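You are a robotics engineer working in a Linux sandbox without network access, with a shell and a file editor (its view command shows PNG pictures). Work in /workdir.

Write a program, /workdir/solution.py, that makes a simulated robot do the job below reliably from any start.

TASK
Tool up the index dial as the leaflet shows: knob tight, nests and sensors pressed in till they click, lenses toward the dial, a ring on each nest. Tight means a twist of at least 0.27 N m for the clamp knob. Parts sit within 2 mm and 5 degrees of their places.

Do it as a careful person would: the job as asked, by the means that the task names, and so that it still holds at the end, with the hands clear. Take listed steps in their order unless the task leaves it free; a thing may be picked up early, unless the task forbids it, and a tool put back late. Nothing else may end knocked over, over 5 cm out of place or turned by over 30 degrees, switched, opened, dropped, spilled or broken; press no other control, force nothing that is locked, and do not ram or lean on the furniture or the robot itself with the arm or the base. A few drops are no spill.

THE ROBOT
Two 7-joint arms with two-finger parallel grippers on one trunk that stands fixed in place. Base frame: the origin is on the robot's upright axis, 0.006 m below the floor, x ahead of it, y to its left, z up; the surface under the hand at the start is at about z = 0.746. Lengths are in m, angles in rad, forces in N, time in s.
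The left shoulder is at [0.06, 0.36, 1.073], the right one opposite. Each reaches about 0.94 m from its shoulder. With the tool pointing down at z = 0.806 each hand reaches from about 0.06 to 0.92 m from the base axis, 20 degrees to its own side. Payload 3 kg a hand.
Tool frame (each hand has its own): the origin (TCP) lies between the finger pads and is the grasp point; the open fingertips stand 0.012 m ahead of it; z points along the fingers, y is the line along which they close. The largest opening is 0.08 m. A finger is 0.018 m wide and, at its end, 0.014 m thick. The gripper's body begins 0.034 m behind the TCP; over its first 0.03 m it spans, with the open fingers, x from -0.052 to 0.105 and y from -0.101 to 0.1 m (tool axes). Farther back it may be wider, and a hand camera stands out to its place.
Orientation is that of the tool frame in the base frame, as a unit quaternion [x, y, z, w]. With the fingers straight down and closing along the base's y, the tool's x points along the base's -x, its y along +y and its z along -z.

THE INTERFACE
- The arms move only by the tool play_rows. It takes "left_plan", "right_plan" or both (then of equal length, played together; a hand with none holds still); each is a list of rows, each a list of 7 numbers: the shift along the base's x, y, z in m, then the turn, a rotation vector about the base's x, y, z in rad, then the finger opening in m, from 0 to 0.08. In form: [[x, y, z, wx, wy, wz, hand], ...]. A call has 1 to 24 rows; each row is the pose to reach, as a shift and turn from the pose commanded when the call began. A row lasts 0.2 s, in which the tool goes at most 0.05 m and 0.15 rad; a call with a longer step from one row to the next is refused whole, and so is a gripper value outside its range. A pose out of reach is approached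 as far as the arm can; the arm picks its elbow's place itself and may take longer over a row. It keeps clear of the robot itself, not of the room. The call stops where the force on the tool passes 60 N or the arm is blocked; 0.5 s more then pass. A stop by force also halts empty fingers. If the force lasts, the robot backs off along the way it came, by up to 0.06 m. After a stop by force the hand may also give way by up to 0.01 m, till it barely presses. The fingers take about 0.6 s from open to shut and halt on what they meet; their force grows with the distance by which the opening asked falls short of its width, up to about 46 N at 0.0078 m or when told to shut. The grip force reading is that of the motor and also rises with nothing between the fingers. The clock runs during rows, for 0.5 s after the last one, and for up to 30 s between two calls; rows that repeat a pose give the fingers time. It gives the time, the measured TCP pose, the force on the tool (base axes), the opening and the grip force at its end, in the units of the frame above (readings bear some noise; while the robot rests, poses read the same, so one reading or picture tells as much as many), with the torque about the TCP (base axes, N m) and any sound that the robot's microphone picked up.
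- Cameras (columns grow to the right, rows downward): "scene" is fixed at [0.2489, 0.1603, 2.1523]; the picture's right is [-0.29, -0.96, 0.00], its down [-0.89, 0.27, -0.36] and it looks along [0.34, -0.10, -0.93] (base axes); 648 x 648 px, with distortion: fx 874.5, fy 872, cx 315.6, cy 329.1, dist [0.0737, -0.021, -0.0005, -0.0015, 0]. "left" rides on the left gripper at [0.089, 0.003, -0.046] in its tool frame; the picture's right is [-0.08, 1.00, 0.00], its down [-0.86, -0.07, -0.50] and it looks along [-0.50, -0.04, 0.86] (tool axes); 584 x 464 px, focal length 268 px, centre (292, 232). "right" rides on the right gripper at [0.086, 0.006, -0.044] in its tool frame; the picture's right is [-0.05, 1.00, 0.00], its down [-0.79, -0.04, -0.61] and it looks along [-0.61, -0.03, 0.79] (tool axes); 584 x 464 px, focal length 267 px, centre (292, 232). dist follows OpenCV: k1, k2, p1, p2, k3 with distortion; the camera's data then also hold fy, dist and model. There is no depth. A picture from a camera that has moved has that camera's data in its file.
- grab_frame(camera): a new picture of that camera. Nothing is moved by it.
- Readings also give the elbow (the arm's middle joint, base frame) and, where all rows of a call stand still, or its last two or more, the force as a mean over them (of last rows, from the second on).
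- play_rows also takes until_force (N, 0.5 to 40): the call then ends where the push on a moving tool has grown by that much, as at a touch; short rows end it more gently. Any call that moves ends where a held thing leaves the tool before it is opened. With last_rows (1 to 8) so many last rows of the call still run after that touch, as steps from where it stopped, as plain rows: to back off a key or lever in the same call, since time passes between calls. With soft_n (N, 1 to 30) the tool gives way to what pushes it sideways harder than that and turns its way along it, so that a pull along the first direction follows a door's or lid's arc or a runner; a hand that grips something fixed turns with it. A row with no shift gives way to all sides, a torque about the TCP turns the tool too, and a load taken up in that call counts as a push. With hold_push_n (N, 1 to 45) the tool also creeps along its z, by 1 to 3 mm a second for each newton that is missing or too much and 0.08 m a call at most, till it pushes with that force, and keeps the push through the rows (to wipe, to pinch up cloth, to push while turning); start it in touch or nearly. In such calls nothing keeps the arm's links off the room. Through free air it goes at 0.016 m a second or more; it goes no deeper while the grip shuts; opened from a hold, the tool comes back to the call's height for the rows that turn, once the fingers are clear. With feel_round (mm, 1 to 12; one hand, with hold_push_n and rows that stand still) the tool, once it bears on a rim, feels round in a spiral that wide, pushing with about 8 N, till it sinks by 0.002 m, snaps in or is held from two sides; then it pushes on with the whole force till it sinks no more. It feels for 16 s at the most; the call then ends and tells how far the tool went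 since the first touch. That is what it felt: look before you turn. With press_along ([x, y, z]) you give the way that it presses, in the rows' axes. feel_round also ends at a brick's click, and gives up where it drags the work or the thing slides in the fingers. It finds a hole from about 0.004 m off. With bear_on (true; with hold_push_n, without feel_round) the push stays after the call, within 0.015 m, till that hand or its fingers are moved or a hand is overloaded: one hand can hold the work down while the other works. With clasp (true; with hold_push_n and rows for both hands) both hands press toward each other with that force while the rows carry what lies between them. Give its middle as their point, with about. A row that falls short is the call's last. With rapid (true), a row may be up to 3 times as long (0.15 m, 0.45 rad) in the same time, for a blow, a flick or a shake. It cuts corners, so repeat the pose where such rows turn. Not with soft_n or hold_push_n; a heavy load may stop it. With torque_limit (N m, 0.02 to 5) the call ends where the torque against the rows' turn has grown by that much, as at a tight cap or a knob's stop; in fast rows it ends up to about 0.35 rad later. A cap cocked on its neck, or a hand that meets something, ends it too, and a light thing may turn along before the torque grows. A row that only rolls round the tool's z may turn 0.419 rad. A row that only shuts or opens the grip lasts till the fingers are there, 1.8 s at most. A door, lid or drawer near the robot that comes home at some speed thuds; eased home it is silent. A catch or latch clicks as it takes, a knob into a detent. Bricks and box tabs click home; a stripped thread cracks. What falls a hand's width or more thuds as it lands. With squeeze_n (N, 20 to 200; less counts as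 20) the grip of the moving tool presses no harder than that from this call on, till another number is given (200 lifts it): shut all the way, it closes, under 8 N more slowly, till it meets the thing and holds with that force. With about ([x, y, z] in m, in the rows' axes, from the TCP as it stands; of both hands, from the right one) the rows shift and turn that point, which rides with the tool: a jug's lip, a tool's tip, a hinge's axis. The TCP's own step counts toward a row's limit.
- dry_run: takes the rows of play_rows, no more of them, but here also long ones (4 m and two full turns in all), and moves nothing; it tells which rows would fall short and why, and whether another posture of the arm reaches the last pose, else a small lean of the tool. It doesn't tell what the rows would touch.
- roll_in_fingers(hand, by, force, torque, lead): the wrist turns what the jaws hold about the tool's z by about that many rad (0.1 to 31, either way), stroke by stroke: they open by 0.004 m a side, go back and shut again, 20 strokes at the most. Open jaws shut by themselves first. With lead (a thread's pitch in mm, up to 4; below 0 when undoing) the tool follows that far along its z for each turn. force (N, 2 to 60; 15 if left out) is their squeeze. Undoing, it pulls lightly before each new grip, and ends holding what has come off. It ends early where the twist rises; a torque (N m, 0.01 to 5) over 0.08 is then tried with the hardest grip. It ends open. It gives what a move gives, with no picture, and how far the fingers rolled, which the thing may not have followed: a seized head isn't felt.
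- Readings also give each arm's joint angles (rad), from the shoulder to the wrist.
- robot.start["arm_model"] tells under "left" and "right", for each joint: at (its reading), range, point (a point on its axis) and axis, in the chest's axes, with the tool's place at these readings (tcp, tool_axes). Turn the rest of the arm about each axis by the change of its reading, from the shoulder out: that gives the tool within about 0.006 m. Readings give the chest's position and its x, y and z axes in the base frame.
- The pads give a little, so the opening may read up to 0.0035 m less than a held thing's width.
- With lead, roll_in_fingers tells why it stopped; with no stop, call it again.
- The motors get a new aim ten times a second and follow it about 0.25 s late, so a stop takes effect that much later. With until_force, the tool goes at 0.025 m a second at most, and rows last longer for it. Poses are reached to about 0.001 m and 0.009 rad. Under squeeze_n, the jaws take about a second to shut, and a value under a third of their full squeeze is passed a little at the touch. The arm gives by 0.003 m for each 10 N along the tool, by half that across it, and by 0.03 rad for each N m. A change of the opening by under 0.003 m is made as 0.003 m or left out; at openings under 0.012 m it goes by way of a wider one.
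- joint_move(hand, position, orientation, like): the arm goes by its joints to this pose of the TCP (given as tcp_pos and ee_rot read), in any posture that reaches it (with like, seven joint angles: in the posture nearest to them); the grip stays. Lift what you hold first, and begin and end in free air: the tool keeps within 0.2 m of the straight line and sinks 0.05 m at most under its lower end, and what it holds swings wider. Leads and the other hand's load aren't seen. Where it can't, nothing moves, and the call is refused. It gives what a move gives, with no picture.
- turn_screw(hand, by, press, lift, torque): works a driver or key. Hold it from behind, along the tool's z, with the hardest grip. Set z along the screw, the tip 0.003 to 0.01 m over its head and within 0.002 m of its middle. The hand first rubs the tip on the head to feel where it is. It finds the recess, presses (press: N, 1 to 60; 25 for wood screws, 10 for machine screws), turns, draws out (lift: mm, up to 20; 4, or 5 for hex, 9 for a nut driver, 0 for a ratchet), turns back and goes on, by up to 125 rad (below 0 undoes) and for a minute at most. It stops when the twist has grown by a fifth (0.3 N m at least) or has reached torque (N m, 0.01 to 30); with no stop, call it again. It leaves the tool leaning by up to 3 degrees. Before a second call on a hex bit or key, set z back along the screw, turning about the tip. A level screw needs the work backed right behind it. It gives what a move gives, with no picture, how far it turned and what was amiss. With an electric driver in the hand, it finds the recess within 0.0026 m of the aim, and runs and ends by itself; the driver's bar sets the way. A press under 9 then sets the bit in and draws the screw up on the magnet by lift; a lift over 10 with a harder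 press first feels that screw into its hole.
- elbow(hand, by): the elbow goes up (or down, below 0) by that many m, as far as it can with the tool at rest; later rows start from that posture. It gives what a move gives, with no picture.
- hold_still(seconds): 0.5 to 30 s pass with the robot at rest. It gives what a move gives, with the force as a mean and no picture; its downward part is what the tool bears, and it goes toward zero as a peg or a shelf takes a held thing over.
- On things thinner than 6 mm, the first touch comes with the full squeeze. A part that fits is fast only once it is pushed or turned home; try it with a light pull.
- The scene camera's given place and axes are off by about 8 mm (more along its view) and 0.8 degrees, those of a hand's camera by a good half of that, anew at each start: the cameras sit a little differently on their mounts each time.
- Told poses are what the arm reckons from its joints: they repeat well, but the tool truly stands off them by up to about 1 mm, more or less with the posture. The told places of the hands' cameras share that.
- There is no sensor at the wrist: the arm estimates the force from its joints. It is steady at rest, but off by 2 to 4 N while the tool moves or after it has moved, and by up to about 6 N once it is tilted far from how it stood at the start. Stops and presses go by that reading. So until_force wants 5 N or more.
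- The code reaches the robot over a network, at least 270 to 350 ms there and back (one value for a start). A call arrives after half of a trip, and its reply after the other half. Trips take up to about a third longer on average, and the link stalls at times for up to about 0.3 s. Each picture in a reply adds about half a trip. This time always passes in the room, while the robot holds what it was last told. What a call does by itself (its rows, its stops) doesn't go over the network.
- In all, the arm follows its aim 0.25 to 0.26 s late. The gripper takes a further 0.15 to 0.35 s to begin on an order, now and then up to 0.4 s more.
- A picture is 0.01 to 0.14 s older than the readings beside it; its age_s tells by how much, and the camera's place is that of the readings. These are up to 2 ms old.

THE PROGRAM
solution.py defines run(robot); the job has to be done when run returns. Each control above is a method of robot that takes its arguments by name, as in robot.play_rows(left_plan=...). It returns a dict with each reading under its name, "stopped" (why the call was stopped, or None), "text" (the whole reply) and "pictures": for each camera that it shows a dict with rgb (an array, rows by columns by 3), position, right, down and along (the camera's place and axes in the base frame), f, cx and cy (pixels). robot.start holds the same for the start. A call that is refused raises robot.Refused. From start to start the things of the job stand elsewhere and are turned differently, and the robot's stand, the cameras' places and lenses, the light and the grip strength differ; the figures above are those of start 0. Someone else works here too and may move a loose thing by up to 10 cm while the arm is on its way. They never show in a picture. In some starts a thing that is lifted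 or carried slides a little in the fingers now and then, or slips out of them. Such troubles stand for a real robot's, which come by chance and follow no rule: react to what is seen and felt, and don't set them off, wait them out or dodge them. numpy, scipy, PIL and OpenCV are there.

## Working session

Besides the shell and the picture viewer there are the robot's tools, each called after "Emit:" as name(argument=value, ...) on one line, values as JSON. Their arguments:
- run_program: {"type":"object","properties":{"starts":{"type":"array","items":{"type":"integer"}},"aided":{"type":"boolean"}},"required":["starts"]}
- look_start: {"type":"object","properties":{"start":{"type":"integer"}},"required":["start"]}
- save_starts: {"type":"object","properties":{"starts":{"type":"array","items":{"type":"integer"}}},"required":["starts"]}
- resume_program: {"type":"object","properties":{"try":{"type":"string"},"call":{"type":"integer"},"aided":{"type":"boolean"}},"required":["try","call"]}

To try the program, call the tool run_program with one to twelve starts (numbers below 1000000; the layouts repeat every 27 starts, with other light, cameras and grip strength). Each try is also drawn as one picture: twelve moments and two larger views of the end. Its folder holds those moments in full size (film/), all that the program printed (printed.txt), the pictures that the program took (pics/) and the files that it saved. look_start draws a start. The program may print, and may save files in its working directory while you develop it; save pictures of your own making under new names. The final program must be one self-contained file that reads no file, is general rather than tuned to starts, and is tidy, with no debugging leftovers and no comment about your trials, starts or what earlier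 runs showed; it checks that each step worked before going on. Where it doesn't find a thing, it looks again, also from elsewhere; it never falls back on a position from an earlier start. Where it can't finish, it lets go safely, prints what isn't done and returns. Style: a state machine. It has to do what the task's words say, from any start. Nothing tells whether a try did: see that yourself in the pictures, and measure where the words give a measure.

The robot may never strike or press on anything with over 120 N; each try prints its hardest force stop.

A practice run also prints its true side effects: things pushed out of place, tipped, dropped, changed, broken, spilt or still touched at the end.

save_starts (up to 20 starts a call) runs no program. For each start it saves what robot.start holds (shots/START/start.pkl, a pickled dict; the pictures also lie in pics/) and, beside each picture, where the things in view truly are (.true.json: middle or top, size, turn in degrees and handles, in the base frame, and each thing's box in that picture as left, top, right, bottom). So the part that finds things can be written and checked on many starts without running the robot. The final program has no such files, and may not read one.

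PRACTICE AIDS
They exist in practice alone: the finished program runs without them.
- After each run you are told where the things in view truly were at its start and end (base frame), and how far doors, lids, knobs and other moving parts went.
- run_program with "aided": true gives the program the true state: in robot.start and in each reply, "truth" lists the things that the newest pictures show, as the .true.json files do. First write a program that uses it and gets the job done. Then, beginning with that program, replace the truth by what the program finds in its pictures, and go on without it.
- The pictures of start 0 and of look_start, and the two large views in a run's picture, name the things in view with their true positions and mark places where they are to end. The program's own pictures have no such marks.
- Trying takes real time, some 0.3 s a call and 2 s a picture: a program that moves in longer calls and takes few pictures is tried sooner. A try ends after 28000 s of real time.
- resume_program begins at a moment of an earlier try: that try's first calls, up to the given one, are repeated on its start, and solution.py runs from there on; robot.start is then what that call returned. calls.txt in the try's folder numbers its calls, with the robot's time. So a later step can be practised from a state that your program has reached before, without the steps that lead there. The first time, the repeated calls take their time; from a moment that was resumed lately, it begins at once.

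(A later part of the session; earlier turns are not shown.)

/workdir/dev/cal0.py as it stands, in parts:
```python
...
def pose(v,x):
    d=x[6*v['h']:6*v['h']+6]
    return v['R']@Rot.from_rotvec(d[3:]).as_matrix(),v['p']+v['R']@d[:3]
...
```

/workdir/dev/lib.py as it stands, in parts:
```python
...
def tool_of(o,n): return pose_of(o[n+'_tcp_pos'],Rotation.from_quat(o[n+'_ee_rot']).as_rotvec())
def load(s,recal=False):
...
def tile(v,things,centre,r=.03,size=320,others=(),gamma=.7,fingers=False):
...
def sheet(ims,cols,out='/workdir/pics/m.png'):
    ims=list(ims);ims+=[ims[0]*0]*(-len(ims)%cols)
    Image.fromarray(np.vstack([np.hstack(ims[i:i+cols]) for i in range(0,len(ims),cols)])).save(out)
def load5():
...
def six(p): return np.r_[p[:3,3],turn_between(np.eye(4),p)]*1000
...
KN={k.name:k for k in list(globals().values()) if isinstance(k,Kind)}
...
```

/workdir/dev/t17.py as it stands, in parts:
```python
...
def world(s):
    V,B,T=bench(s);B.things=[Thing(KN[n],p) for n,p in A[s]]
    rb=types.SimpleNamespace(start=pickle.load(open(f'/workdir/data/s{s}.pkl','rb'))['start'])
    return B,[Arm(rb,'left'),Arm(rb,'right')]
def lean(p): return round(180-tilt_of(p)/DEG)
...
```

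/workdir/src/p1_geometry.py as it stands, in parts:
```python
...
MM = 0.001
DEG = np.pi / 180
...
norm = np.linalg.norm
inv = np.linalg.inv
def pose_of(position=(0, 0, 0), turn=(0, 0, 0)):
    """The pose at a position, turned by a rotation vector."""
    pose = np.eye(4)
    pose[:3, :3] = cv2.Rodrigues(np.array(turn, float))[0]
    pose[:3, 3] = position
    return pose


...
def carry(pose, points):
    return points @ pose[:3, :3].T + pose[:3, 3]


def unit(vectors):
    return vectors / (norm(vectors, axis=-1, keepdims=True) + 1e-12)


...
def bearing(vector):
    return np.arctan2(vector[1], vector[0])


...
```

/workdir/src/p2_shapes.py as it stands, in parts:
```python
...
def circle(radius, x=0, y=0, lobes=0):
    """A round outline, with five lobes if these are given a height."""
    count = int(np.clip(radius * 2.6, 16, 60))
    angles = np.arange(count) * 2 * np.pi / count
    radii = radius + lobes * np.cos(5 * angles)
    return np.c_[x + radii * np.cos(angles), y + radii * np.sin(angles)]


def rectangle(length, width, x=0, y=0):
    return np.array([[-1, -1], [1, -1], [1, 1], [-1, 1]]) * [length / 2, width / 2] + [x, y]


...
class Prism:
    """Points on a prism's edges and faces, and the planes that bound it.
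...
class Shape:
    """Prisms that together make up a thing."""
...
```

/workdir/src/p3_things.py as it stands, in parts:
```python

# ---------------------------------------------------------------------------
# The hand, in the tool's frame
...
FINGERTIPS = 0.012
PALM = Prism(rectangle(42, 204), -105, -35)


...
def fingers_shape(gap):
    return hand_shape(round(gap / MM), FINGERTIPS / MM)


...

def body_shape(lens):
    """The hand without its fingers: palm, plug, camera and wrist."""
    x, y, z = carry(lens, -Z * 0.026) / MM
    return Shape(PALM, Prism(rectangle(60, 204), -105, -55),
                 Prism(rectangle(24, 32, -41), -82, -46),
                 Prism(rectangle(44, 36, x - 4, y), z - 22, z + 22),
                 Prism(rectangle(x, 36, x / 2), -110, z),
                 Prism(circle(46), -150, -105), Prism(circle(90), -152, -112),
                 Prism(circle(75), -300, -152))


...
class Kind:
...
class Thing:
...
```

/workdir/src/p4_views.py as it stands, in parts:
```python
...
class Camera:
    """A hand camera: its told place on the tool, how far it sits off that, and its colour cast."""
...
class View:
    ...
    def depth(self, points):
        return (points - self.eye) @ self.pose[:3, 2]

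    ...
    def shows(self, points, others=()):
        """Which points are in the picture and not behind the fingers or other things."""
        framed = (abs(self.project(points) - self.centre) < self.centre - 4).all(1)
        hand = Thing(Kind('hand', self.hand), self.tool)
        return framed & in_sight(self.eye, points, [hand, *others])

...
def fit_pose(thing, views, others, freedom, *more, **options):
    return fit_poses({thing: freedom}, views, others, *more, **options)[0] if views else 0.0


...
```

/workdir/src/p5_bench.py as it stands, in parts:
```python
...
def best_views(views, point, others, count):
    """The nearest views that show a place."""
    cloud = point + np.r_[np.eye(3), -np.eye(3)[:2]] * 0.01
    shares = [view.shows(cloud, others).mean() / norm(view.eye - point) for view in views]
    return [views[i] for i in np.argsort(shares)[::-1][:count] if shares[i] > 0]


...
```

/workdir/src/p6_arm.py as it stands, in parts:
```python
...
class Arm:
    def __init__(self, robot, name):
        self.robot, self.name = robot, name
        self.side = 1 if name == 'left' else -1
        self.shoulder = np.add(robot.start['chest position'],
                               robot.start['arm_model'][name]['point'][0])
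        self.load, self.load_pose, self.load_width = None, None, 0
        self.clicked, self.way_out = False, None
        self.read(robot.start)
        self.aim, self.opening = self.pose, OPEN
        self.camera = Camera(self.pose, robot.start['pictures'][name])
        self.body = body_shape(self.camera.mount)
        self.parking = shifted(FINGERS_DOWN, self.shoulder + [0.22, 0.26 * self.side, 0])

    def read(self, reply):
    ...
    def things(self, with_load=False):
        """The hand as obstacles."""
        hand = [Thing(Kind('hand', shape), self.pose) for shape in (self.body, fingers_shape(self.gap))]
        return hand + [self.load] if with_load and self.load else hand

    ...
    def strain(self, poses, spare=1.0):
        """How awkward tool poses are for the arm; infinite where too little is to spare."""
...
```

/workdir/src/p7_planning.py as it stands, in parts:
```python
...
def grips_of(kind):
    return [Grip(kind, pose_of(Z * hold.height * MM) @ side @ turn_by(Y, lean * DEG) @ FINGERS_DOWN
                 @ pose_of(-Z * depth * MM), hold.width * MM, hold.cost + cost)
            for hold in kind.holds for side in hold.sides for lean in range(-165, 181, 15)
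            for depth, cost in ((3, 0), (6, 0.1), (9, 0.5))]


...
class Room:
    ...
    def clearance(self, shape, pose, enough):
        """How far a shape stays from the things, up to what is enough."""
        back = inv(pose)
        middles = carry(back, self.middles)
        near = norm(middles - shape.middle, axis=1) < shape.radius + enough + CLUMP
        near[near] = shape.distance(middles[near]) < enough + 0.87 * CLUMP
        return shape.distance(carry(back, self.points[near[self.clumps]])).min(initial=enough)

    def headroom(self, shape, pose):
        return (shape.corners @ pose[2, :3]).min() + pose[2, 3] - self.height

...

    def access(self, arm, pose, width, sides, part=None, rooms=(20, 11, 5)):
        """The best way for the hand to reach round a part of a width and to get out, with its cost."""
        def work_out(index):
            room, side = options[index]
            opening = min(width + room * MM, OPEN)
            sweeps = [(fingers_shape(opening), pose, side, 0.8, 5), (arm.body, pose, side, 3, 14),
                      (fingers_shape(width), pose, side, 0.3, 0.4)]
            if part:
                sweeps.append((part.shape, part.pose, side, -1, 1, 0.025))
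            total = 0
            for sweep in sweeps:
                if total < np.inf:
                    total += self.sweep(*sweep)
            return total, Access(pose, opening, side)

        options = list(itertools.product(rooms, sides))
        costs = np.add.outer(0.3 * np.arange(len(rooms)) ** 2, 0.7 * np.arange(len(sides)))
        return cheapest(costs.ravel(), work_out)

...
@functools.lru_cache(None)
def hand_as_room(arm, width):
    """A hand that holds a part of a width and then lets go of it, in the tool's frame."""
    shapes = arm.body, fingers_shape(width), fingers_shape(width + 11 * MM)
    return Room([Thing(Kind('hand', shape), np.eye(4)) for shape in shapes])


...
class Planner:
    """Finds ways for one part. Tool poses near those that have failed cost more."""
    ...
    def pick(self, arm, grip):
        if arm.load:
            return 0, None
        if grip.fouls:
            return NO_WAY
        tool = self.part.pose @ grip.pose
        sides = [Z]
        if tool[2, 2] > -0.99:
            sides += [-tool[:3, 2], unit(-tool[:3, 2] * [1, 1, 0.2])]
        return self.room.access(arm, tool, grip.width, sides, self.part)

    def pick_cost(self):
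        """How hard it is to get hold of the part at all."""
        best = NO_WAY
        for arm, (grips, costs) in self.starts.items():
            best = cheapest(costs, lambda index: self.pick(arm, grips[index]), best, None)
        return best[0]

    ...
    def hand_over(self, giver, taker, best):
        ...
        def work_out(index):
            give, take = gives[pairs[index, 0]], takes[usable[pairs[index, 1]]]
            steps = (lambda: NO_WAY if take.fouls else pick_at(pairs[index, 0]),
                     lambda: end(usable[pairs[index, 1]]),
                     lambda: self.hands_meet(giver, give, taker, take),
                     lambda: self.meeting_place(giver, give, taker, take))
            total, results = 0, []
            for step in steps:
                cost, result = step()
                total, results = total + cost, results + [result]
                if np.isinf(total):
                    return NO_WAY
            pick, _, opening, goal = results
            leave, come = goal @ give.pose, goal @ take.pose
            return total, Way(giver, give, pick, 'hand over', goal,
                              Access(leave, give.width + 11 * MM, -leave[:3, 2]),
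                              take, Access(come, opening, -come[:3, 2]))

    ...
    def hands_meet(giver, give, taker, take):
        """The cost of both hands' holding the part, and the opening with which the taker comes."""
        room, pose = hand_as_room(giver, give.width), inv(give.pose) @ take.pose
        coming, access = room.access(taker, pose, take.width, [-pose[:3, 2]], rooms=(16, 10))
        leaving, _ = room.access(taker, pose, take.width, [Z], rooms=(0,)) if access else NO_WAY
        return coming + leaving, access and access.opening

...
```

```bash
cd /workdir/dev && time timeout 570 python t17.py "range(56,81)"
```

```text
56 CLEAR sensor 0.8>1.8 lp1.2(0,0,w24+11) CLEAR nest 0.3>1.7 lp0.7(0,0,w38+20)[5s] CLEAR nest 0.6>2.0 rp1.0(16,15,w38+20) do:ls2.6(30,30,w14+20) se:lh4.1(15,52,w24+20) se:lp7.7(0,0,w24+20)
57 CLEAR sensor inf>inf NONE! CLEAR nest inf>inf NONE! CLEAR nest 0.9>2.5 lp1.2(0,0,w22+20)[4s] wa:rs2.9(15,15,w34+20) se:lp11.3(15,15,w44+20) se:NONE! ne:NONE!
58 CLEAR nest 0.5>1.5 rp1.0(15,15,w38+20)[9s] se:lh4.3(15,72,w24+20) se:rp8.9(0,0,w24+20)
59 CLEAR sensor inf>inf NONE! CLEAR nest 0.5>1.8 lp0.9(15,15,w38+20)[12s] kn:lp4.4(15,15,w38+20) se:rh10.7(15,56,w44+20) se:NONE! ri:rs1.6(15,15,w32+20)[4s]
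60 CLEAR nest 0.5>2.3 lp1.1(15,15,w38+20)[7s] CLEAR dowel 0.4>2.4 lp0.9(0,0,w14+20)[4s] kn:lp4.4(15,15,w38+20) se:lh4.2(0,32,w24+20) se:rh4.4(0,32,w24+20) ne:rs2.2(15,15,w22+20)[4s]
61 CLEAR sensor inf>inf NONE! CLEAR sensor 2.4>inf lp2.7(0,0,w24+20) CLEAR nest 0.4>1.8 rp0.8(15,15,w38+20)[14s] kn:lp4.4(15,15,w38+20) se:lh4.2(15,57,w24+20) se:NONE!
62 CLEAR sensor 3.1>inf rp3.6(15,15,w44+20) CLEAR nest 0.6>2.3 lp1.2(16,15,w38+20) se:rh4.1(15,72,w24+20) se:lh5.4(15,32,w24+20) ri:rs2.1(15,15,w32+11)[8s] ri:rs0.9(0,0,w32+20)[4s]
63 CLEAR sensor inf>inf NONE! CLEAR dowel 0.9>4.8 rp1.5(0,0,w14+20)[6s] wa:ls2.6(15,15,w34+20) kn:lp4.4(15,15,w38+20) se:rh4.9(30,60,w24+20) se:NONE! ne:rs2.1(15,15,w22+20)[4s] ri:rs1.8(15,15,w32+20)[4s]
64 CLEAR sensor 0.5>1.7 lp0.8(0,0,w24+20) CLEAR nest 0.6>2.0 lp1.1(15,15,w38+20)[5s] wa:ls2.7(15,15,w34+20) kn:lp4.5(15,15,w38+20) se:lh4.1(15,52,w24+20) se:lh4.1(15,52,w24+20)
65 CLEAR sensor inf>inf NONE! CLEAR nest 0.4>1.3 lp0.8(0,0,w38+20)[4s] se:lh4.8(0,52,w24+20) se:NONE!
66 CLEAR nest 0.5>1.7 rp1.2(15,15,w38+20)[8s] CLEAR nest 0.9>2.6 lp1.2(8,0,w22+20) wa:ls2.6(15,15,w34+20) kn:lp5.1(15,15,w38+20) se:rh5.4(10,52,w24+20) se:lp8.4(15,15,w24+20)
67 CLEAR sensor 3.7>inf lp4.7(30,30,w16+20) CLEAR sensor 0.5>2.0 rp1.1(0,0,w24+20) CLEAR nest 1.0>2.7 lp1.3(8,0,w22+20)[4s] se:ls3.5(45,45,w16+20) se:rh4.0(15,72,w24+20)
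68 CLEAR sensor 0.5>2.0 lp1.1(0,0,w24+20) CLEAR nest 0.8>1.7 lp1.1(0,0,w22+20)[12s] CLEAR nest 0.5>1.3 lp1.0(0,0,w38+20)[4s] se:rh4.4(0,52,w24+20) se:rh4.4(15,52,w24+20)
69 CLEAR sensor 0.6>1.9 lp1.5(15,15,w24+20) CLEAR nest 0.6>2.4 lp1.2(17,15,w38+20) wa:ls2.7(15,15,w34+20) se:rh4.2(15,52,w24+20) se:lh4.1(15,72,w24+20) ri:rs1.6(15,15,w32+20)[5s] ri:rs1.5(15,15,w32+20)[5s]
70 CLEAR washer 1.5>inf rp2.0(15,15,w34+20) CLEAR nest 0.7>2.5 lp1.0(8,0,w38+20)[4s] se:lh4.3(15,52,w24+20) se:rh7.7(0,47,w24+20)
71 CLEAR sensor 2.1>inf rp2.4(0,0,w44+20) CLEAR nest 0.5>2.1 lp1.0(15,15,w38+20)[5s] se:lh4.1(15,52,w24+20) se:lh4.3(0,52,w24+20)
72 CLEAR nest 0.5>1.6 lp0.9(15,15,w38+20)[5s] CLEAR nest 0.8>2.6 lp1.1(8,0,w22+20)[3s] CLEAR dowel 0.5>2.0 rp0.8(15,15,w14+20)[4s] wa:rs2.7(15,15,w34+20) se:lh4.3(15,52,w24+20) se:lh7.0(0,32,w24+20)
73 CLEAR nest 1.6>inf rp2.1(15,15,w22+20)[6s] CLEAR dowel 0.6>2.8 lp0.9(0,0,w14+20)[5s] do:ls4.3(45,45,w14+20) se:lh4.1(15,52,w24+20) se:lh4.3(15,52,w24+20) ne:ls1.8(0,0,w22+20)[3s]
74 wa:rs2.9(15,15,w34+20) se:rh4.6(0,32,w24+20)[4s] se:rh5.6(15,72,w24+11)[4s]
75 CLEAR sensor 2.1>inf lp2.5(0,0,w44+20) CLEAR nest inf>inf NONE! CLEAR nest 2.0>inf rp2.5(15,15,w22+20)[6s] CLEAR nest 0.3>1.3 rp0.6(0,0,w38+20)[3s] se:lh4.2(0,52,w24+20) se:lh4.2(15,52,w24+20) ne:rs1.6(0,0,w22+20)[4s] ne:NONE!
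76 CLEAR sensor 1.4>inf rp1.9(14,0,w24+20) CLEAR nest 0.4>1.5 lp0.8(0,0,w38+20)[4s] wa:ls2.6(15,15,w34+20) kn:lp4.4(15,15,w38+20) se:lh4.1(15,52,w24+20) se:rh4.1(15,52,w24+20)
77 CLEAR sensor 4.5>inf rp4.9(27,15,w44+20) CLEAR nest 0.8>2.6 lp1.2(7,0,w22+20) kn:lp4.4(15,15,w38+20) se:lh4.2(15,52,w24+20)[4s] se:lh8.0(0,45,w44+20) ne:rs2.0(15,15,w22+20)[4s] ne:rs1.9(15,15,w22+20)[6s]
78 CLEAR sensor 3.9>inf lp4.4(15,15,w44+20) CLEAR nest 0.4>1.2 lp1.0(15,15,w38+20)[5s] CLEAR nest 0.6>1.6 rp1.1(15,15,w38+20)[7s] kn:lp4.5(15,15,w38+20) se:lh4.2(0,32,w24+20) se:rh8.9(0,57,w44+20) ne:rs1.5(0,0,w22+20)[3s]
79 CLEAR sensor inf>inf NONE! se:lh5.6(15,32,w24+20) se:NONE! ne:rs1.9(15,15,w22+20)[5s]
80 wa:ls2.6(15,15,w34+20) se:rh4.0(15,52,w24+20) se:lh4.6(15,57,w24+20) ne:rs2.3(0,0,w22+20)[7s] ri:rs1.4(15,15,w32+20)[5s]
real	7m35.856s
user	14m20.425s
sys	0m1.498s
```

```bash
cd /workdir/dev && cat > t18.py <<'E'
from t17 import *
ims=[]
for s,k in ((54,SENSOR),(55,SENSOR),(57,SENSOR),(59,SENSOR),(61,SENSOR),(63,SENSOR),(65,SENSOR),(79,SENSOR),(55,NEST),(57,NEST),(75,NEST)):
    B,arms=world(s);V=[v for v in load(s)[0] if v.tag!='hover'];I=B.things[0].pose
    for t in B.things[6:]:
        if t.kind is k and norm((t.middle-carry(I,X*.04))[:2])<.22 and Planner(arms,B,t,I).pick_cost()==np.inf:
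            L=inv(I)@t.pose
            print(s,k.name,t.middle,carry(inv(I),t.middle)*1000,'z',L[:3,2],'x',L[:3,0],'leaflet',(inv(I)@B.things[2].pose)[:2,3]*1000,[round(norm((t.middle-a.shoulder)[:2]),3) for a in arms],round(bearing(I[:3,0])/DEG))
            ims+=[tile(v,[t],t.middle,.09,290) for v in best_views(V,t.middle,B.things[:6],3)]
sheet(ims,6)
E
python t18.py
```

```text
54 sensor [ 0.84 -0.07  0.76] [146.91 -80.19  14.61] z [ 0.92 -0.26 -0.3 ] x [ 0.28 -0.09  0.95] leaflet [244.84 -78.19] [np.float64(0.891), np.float64(0.833)] 1
55 sensor [ 0.57 -0.04  0.75] [-95.48 -16.73  11.95] z [ 0.31  0.95 -0.  ] x [-0.95  0.31  0.  ] leaflet [272.63  35.26] [np.float64(0.647), np.float64(0.6)] 4
57 sensor [ 0.64 -0.02  0.75] [-23.72 -72.5   17.49] z [ 0.99 -0.11 -0.  ] x [0. 0. 1.] leaflet [256.58 -44.8 ] [np.float64(0.7), np.float64(0.674)] 0
59 sensor [ 0.42 -0.14  0.74] [ -17.35 -100.12    7.95] z [ 0.94  0.34 -0.  ] x [ 0. -0.  1.] leaflet [270.18  95.9 ] [np.float64(0.621), np.float64(0.424)] -5
61 sensor [0.39 0.03 0.74] [-63.27 114.74   8.09] z [ 0.15 -0.99 -0.  ] x [ 0. -0.  1.] leaflet [257.94 -38.29] [np.float64(0.468), np.float64(0.513)] 4
63 sensor [ 0.62 -0.05  0.76] [ 93.11 -48.89  17.83] z [ 0.23 -0.97 -0.  ] x [0. 0. 1.] leaflet [277.14 -48.47] [np.float64(0.69), np.float64(0.638)] 6
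65 sensor [ 0.87 -0.02  0.75] [166.4   33.7    8.29] z [-0.5  -0.87  0.  ] x [ 0. -0.  1.] leaflet [265.42  34.77] [np.float64(0.888), np.float64(0.875)] 4
79 sensor [0.58 0.06 0.76] [92.17 54.45 17.72] z [-0.36  0.93  0.  ] x [ 0. -0.  1.] leaflet [244.49 123.93] [np.float64(0.604), np.float64(0.668)] -2
55 nest [ 0.88 -0.04  0.76] [212.71 -33.42  16.75] z [0. 0. 1.] x [ 0.94 -0.34 -0.  ] leaflet [272.63  35.26] [np.float64(0.908), np.float64(0.878)] 4
57 nest [0.86 0.05 0.75] [194.66   3.05  16.42] z [0. 0. 1.] x [ 1.   -0.04 -0.  ] leaflet [256.58 -44.8 ] [np.float64(0.861), np.float64(0.902)] 0
75 nest [ 0.84 -0.04  0.75] [195.94  38.2   16.4 ] z [ 0. -0.  1.] x [ 0.99  0.13 -0.  ] leaflet [261.43 -22.19] [np.float64(0.881), np.float64(0.846)] 4
```

View /workdir/pics/m.png

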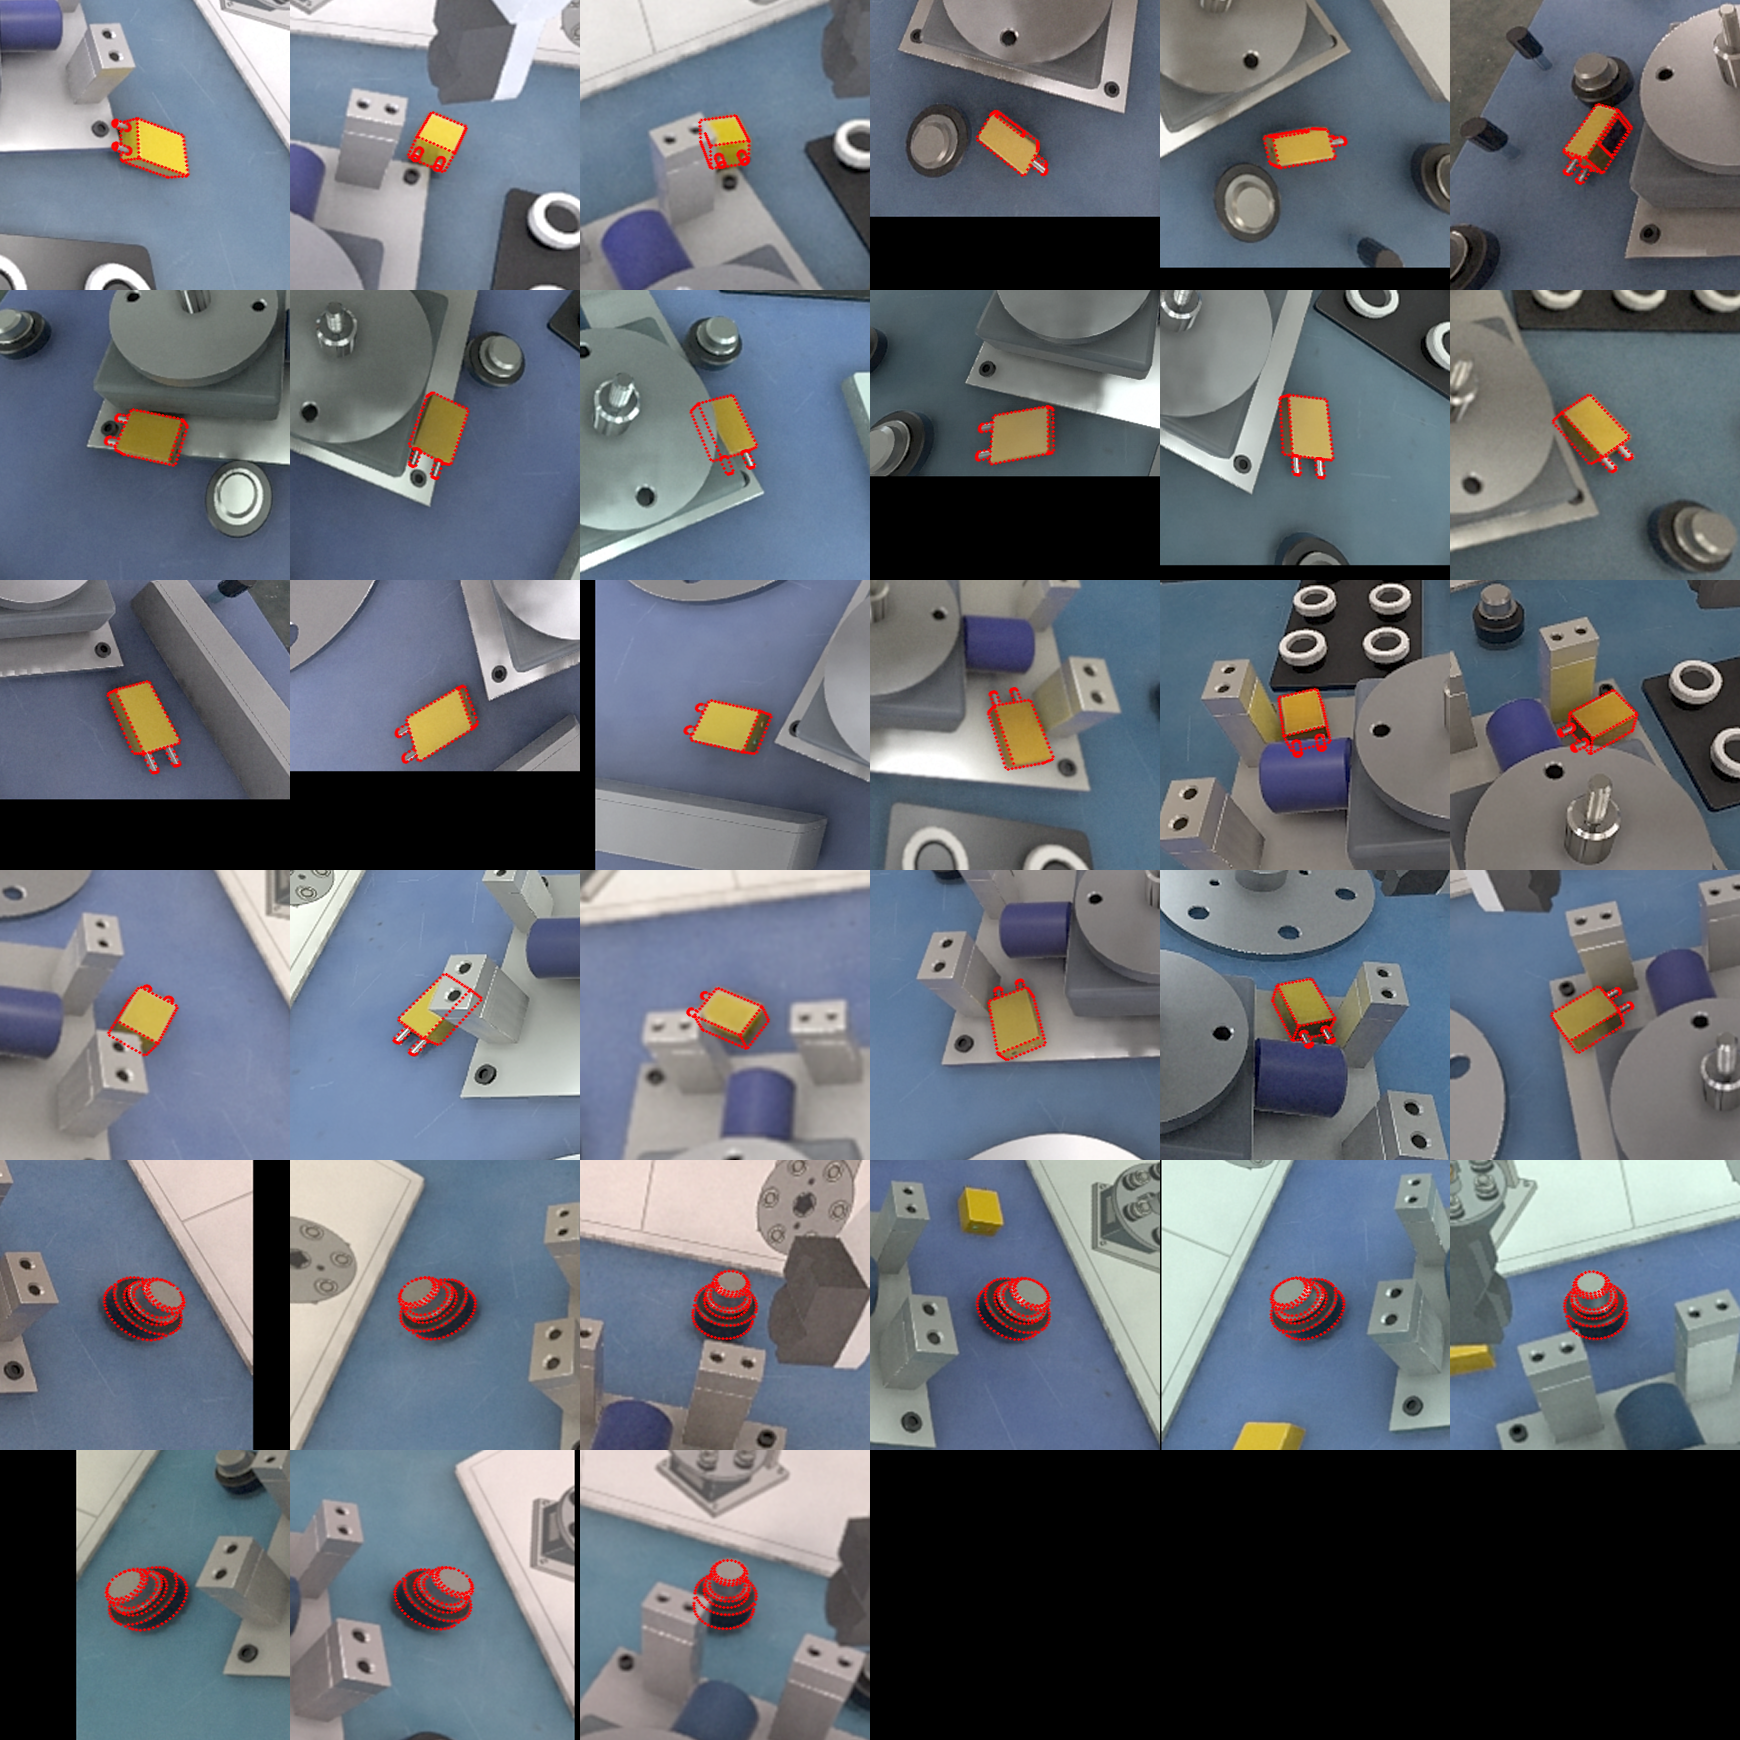

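```bash
cd /workdir/dev && cat > t19.py <<'E'
from lib import *
V,C=load5();c=[]
for i,v in enumerate(V):
    n='left' if v.arm=='right' else 'right';T=tool_of(v.o,n);p=carry(T,np.array([.03,0,-.07]))
    if v.shows(p[None])[0] and v.depth(p)>0.05: c.append((round(norm(v.eye-p),2),i,n,T,p))
c.sort(key=lambda a:a[:2])
for d,i,n,T,p in c: print(d,i,n,unit(carry(inv(T),V[i].eye)-[.03,0,-.07]))
ims=[];seen=[]
for d,i,n,T,p in c:
    u=unit(carry(inv(T),V[i].eye)-[.03,0,-.07])
    if any(u@w>.97 and m==n for w,m in seen): continue
    seen.append((u,n))
    ims.append(tile(V[i],[Thing(Kind('h',body_shape(C[n].mount)),T)],p,.15,560))
sheet(ims[:6],3)
for n in C: print((C[n].mount@C[n].error)[:3,3]*1000)
E
python t19.py
```

```text
0.21 69 left [-0.41  0.    0.91]
0.21 71 left [-0.41 -0.    0.91]
0.24 67 left [-0.53  0.01  0.85]
0.26 95 left [-0.05 -1.    0.08]
0.26 96 left [-0.05 -1.    0.08]
0.26 97 left [-0.05 -1.    0.08]
0.26 98 left [-0.05 -1.    0.08]
0.26 99 left [-0.05 -1.    0.08]
0.3 65 left [-0.67  0.    0.74]
0.62 66 right [-0.15  0.95  0.27]
0.62 68 right [-0.15  0.95  0.27]
0.62 70 right [-0.15  0.95  0.27]
[ 95.39  -2.2  -57.43]
[ 83.65  -4.75 -44.98]
```

View /workdir/pics/m.png

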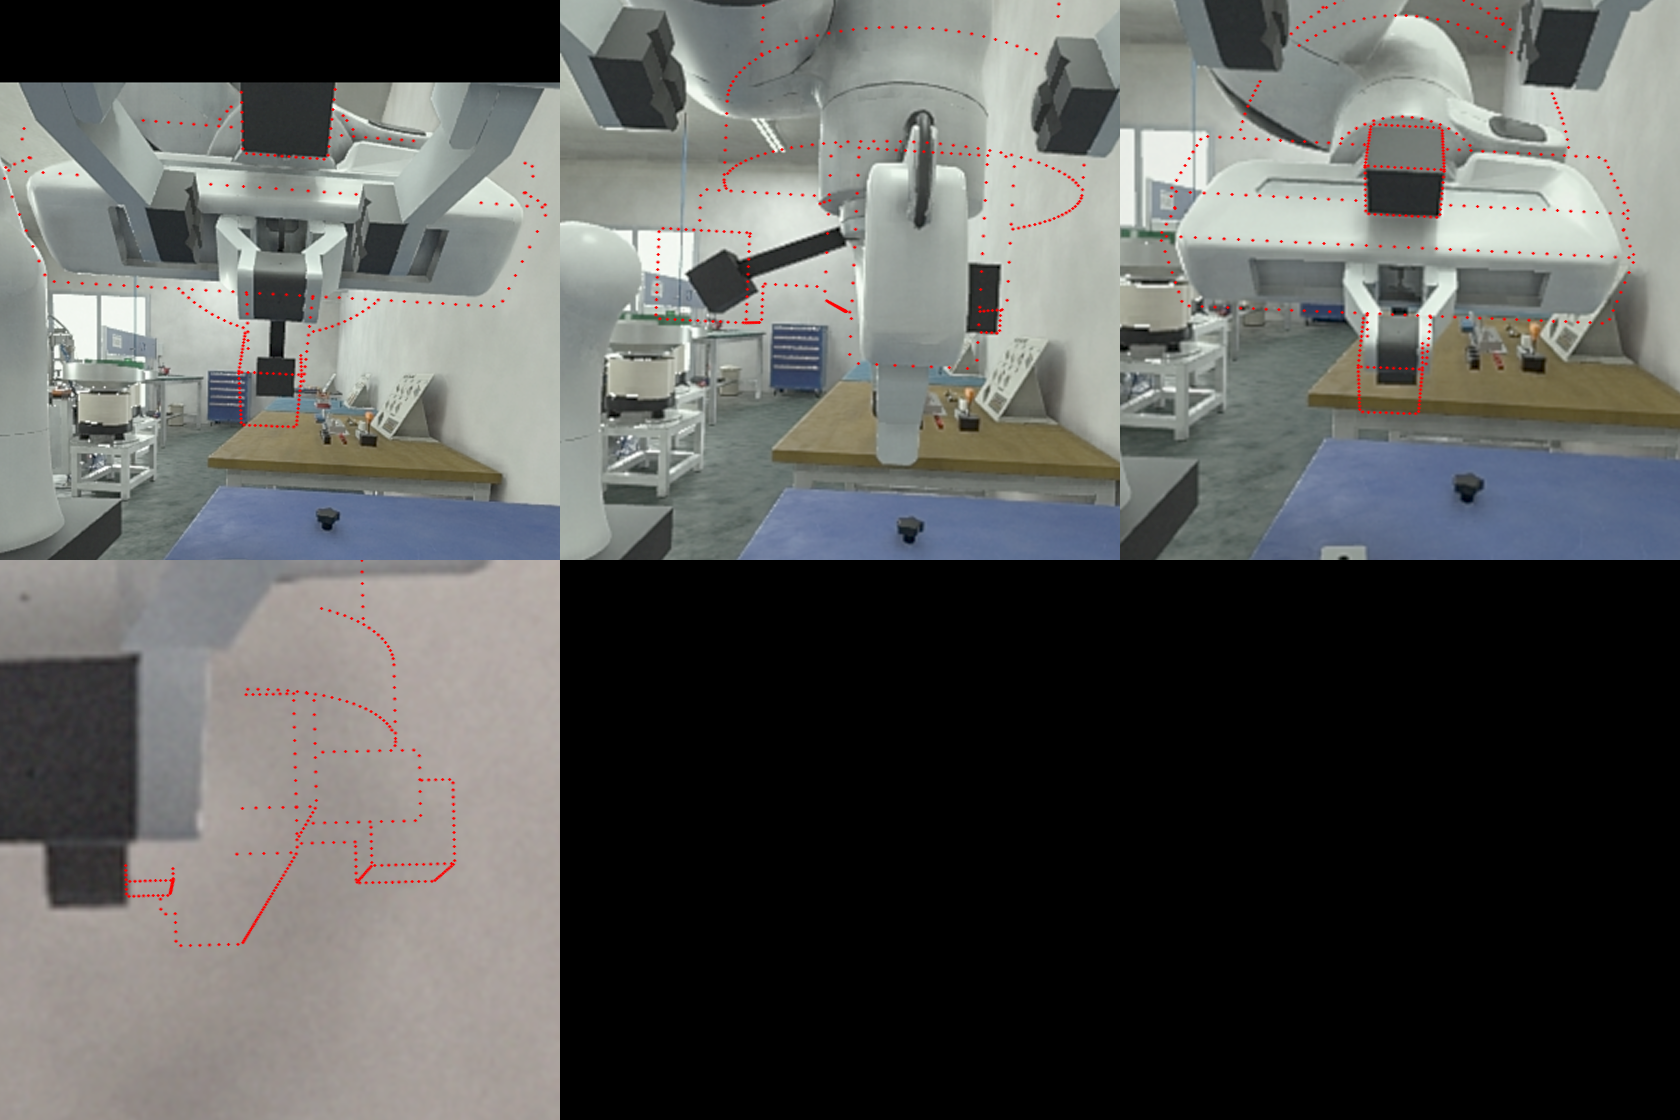

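```bash
cd /workdir/dev && cat > t20.py <<'E'
from lib import *
V,C=load5();c=C['left']
vs=[]
for i in(95,69,65):
    v=copy.copy(V[i]);T=tool_of(v.o,'left');v.pose=inv(T)@v.pose;vs.append(v)
for size in(22,24,26,28):
    t=Thing(Kind('c',Shape(Prism(rectangle(size,size),-size/2,size/2,BLACK,0))),c.mount@pose_of(-Z*.026))
    q=fit_pose(t,vs,[],(8,8,8,5,5,5),(8,5,3,2));print(size,q,t.pose[:3,3]*1000,six(inv(c.mount)@t.pose),six(inv(c.mount@c.error)@t.pose))
print(six(c.mount),six(c.error))
for s in range(54,81,2):
    st=pickle.load(open(f'/workdir/data/s{s}.pkl','rb'))['start']
    print(s,[(Camera(tool_of(st,n),st['pictures'][n]).mount[:3,3]*1000).round() for n in('left','right')])
E
python t20.py
```

```text
22 0.5390342313932666 [ 92.3    0.2  -65.58] [  4.01   5.02 -20.37  42.28 -81.69  11.07] [  4.66   5.04 -21.83  54.87 -79.09   4.  ]
24 0.638149286263171 [ 91.66  -0.46 -65.8 ] [  3.37   5.68 -20.16   9.98  41.13 -26.41] [  4.03   5.7  -21.61  22.92  44.08 -32.64]
26 0.4523124583324149 [ 91.69   0.37 -67.57] [  4.19   6.66 -21.64  12.1   29.65 -29.76] [  4.85   6.7  -23.07  25.01  32.61 -36.07]
28 0.16753261370519382 [ 95.46  -0.42 -66.21] [  3.3    2.82 -22.7   10.87  40.5  -34.65] [  3.93   2.88 -24.18  23.81  43.5  -40.89]
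[  84.69   -4.03  -46.08 -479.58 -493.82 1545.22] [ -0.68   0.23   1.51 -12.85  -2.81   6.48]
54 [array([ 93.,  -5., -45.]), array([ 89.,  -2., -49.])]
56 [array([ 86.,   3., -43.]), array([ 84.,   1., -49.])]
58 [array([ 91.,   3., -47.]), array([ 90.,  -1., -45.])]
60 [array([ 96.,   6., -49.]), array([ 87.,  -2., -50.])]
62 [array([ 89.,  -5., -44.]), array([ 87.,   1., -45.])]
64 [array([ 84.,   2., -43.]), array([ 88.,   4., -48.])]
66 [array([ 89.,  -4., -48.]), array([ 86.,  -6., -46.])]
68 [array([ 88.,   6., -48.]), array([ 88.,   2., -49.])]
70 [array([ 89.,   6., -45.]), array([ 81.,   4., -45.])]
72 [array([ 90.,   0., -48.]), array([ 83.,  -3., -45.])]
74 [array([ 86.,  -4., -45.]), array([ 91.,   5., -49.])]
76 [array([ 87.,   5., -47.]), array([ 82.,   2., -44.])]
78 [array([ 93.,  -5., -45.]), array([ 85.,  -0., -46.])]
80 [array([ 89.,  -5., -45.]), array([ 87.,  -4., -46.])]
```

```bash
cd /workdir && python - <<'E'
p='/workdir/src/p3_things.py';s=open(p).read()
old=s[s.index("def body_shape(lens)"):s.index("# ------",s.index("def body_shape(lens)"))]
s=s.replace(old,'')
s=s.replace('''PALM = Prism(rectangle(42, 204), -105, -35)
''','''PALM = Prism(rectangle(41, 202), -105, -35)
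BODY = Shape(
    PALM, Prism(np.array([(-31, -105), (31, -105), (19, -36), (-19, -36)]), -55, 55, turn=X * np.pi / 2),
    Prism(rectangle(24, 32, -41), -82, -46),  # plug
    Prism(circle(17.5, 91, -65), -13, 13, turn=X * np.pi / 2),  # camera, then its bracket
    Prism(np.array([(20, -110), (80, -76), (80, -63), (20, -85)]), -6, 6, turn=X * np.pi / 2),
    Prism(circle(46), -152, -105), Prism(rectangle(64, 180), -152, -105),  # wrist
    Prism(circle(70), -300, -152))
''')
open(p,'w').write(s)
p='/workdir/src/p6_arm.py';s=open(p).read()
s=s.replace("        self.body = body_shape(self.camera.mount)\n","").replace("self.body","BODY")
open(p,'w').write(s)
p='/workdir/src/p7_planning.py';s=open(p).read()
s=s.replace("arm.body","BODY").replace("def access(self, arm, pose","def access(self, pose").replace(".access(arm, ",".access(").replace(".access(taker, ",".access(")
s=s.replace("hand_as_room(arm, width)","hand_as_room(width)").replace("hand_as_room(giver, give.width)","hand_as_room(give.width)").replace("hands_meet(giver, give, taker, take)","hands_meet(give, take)")
open(p,'w').write(s)
E
cd dev; cat > t21.py <<'E'
from t17 import *
rng=np.random.default_rng(0)
def g(a):
    s,k,c=a
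    B,arms=world(s);I=B.things[0].pose;t=min(B.things[6:],key=lambda t:norm(carry(inv(I),t.middle)[:2]*1000-c))
    P=Planner(arms,B,t,I);room=P.room;r=f'{s} {k.name} now {P.pick_cost():.1f}'
    G=[g for g in grips_of(k) if (t.pose@g.pose)[2,2]<-.3]
    for name,rx,rz,dx in(('plain',0,0,0),('shift',0,0,5),('yaw',0,25,0),('roll',20,0,0),('all',20,25,5)):
        best=(-9,None)
        for n in range(2500):
            g=G[rng.integers(len(G))];u=rng.uniform(-1,1,5);sk=u[:3]*[rx,8,rz]
            T=t.pose@g.pose@pose_of([u[3]*dx*MM,0,min(u[4],0)*dx*MM],sk*DEG)
            if min(a.strain(T)[0] for a in arms)==np.inf: continue
            pts=carry(inv(T),t.points);pp=pts[(abs(pts[:,0])<9)&(pts[:,2]<12)]
            if len(pp)<10: continue
            w=2*abs(pp[:,1]).max();F=fingers_shape(w+.005)
            if w<g.width-.003 or room.headroom(F,T)<.001 or g.fouls: continue
            f=room.clearance(F,T,.01);b=min(room.clearance(BODY,T,.02),room.headroom(BODY,T));q=min(f*2,b)
            if q>best[0]: best=q,f'f{f*1000:.1f} b{b*1000:.1f} w{g.width*1000:.0f} lean{lean(T)} sk{sk.round()}'
        r+=f'\n    {name} {best[1]}'
    print(r,flush=True)
CASES=[(54,'sensor',(147,-80)),(55,'sensor',(-95,-17)),(57,'sensor',(-24,-72)),(59,'sensor',(-17,-100)),(61,'sensor',(-63,115)),(63,'sensor',(93,-49)),(65,'sensor',(166,34)),(79,'sensor',(92,54)),(55,'nest',(213,-33)),(57,'nest',(195,3)),(75,'nest',(196,38))]
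def h(a): g((a[0],KN[a[1]],a[2]))
if __name__=='__main__': Pool(2).map(h,CASES,1)
E
time python t21.py
```

```text
54 sensor now inf
    plain f10.0 b-6.1 w24 lean24 sk[ 0. -3. -0.]
    shift f9.9 b-4.3 w24 lean21 sk[ 0. -6.  0.]
    yaw f10.0 b-5.3 w24 lean23 sk[-0. -4.  7.]
    roll f3.5 b0.7 w24 lean20 sk[18.  8. -0.]
    all f5.6 b0.9 w24 lean17 sk[14. -7. 14.]
55 sensor now inf
    plain f6.3 b4.9 w16 lean26 sk[-0.  4.  0.]
    shift f7.3 b5.7 w16 lean28 sk[0. 2. 0.]
    yaw f3.6 b6.8 w44 lean14 sk[ 0. -1. 17.]
    roll f2.1 b4.6 w16 lean21 sk[-8.  4.  0.]
    all f3.5 b9.8 w16 lean31 sk[ -5.   0. -13.]
59 sensor now inf
    plain f0.1 b8.4 w44 lean24 sk[0. 6. 0.]
    shift f4.5 b8.8 w44 lean38 sk[ 0. -7.  0.]
    yaw f2.9 b4.1 w44 lean2 sk[0. 2. 9.]
    roll f-0.4 b10.3 w44 lean13 sk[1. 2. 0.]
    all f5.8 b15.5 w44 lean24 sk[-6. -6.  5.]
57 sensor now inf
    plain f0.1 b2.3 w44 lean0 sk[-0. -0. -0.]
    shift f3.5 b5.8 w44 lean1 sk[-0. -1. -0.]
    yaw f0.0 b0.8 w44 lean0 sk[ 0.  0. -3.]
    roll f0.0 b5.6 w44 lean9 sk[-6. -6. -0.]
    all f0.8 b12.9 w44 lean32 sk[ 3.  2. 11.]
61 sensor now inf
    plain f0.0 b1.9 w24 lean23 sk[-0.  8.  0.]
    shift f2.2 b13.9 w24 lean6 sk[0. 6. 0.]
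    yaw f2.8 b3.6 w44 lean0 sk[ 0.  0. 24.]
    roll f1.5 b13.7 w24 lean6 sk[ 6. -1. -0.]
    all f4.8 b11.8 w44 lean13 sk[-12.  -5.  21.]
65 sensor now inf
    plain None
    shift f-3.9 b-22.1 w24 lean45 sk[0. 0. 0.]
    yaw None
    roll None
    all f-6.7 b-24.2 w24 lean49 sk[ 9. -4.  8.]
63 sensor now inf
    plain f-1.2 b-1.8 w24 lean11 sk[0. 4. 0.]
    shift f0.7 b9.4 w24 lean29 sk[-0. -1. -0.]
    yaw f-0.4 b-0.6 w24 lean5 sk[-0. -5. 14.]
    roll f0.4 b1.1 w24 lean14 sk[-6. -2.  0.]
    all f2.0 b2.8 w24 lean11 sk[-9. -6. 11.]
55 nest now inf
    plain f10.0 b-7.0 w38 lean37 sk[ 0.  7. -0.]
    shift f10.0 b-3.9 w38 lean37 sk[-0. -7. -0.]
    yaw f10.0 b0.1 w22 lean31 sk[-0.  1.  7.]
    roll f10.0 b-4.3 w38 lean37 sk[ 6.  6. -0.]
    all f10.0 b-1.4 w22 lean37 sk[11. -7. 14.]
79 sensor now inf
    plain f0.2 b1.8 w24 lean44 sk[-0. -1.  0.]
    shift f2.6 b4.0 w24 lean48 sk[-0.  3.  0.]
    yaw f0.6 b4.2 w24 lean12 sk[ 0.  3. 18.]
    roll f1.9 b2.4 w24 lean15 sk[ 4. -0.  0.]
    all f2.3 b5.3 w24 lean20 sk[ 2. -5. 17.]
57 nest now inf
    plain f10.0 b1.0 w38 lean32 sk[ 0.  2. -0.]
    shift f10.0 b1.7 w38 lean31 sk[-0.  1.  0.]
    yaw f10.0 b1.2 w22 lean26 sk[-0.  4. 15.]
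    roll f10.0 b-1.3 w22 lean25 sk[12. -7. -0.]
    all f10.0 b5.6 w22 lean24 sk[ -5.  -7. -12.]
75 nest now inf
    plain f10.0 b1.4 w22 lean19 sk[ 0. -4. -0.]
    shift f10.0 b2.2 w22 lean19 sk[ 0. -4. -0.]
    yaw f10.0 b5.0 w38 lean20 sk[ 0.  5. 10.]
    roll f10.0 b-1.0 w38 lean29 sk[ 2. -1.  0.]
    all f10.0 b9.6 w22 lean22 sk[-5. -6.  2.]
real	1m35.336s
user	3m1.291s
sys	0m1.094s
```

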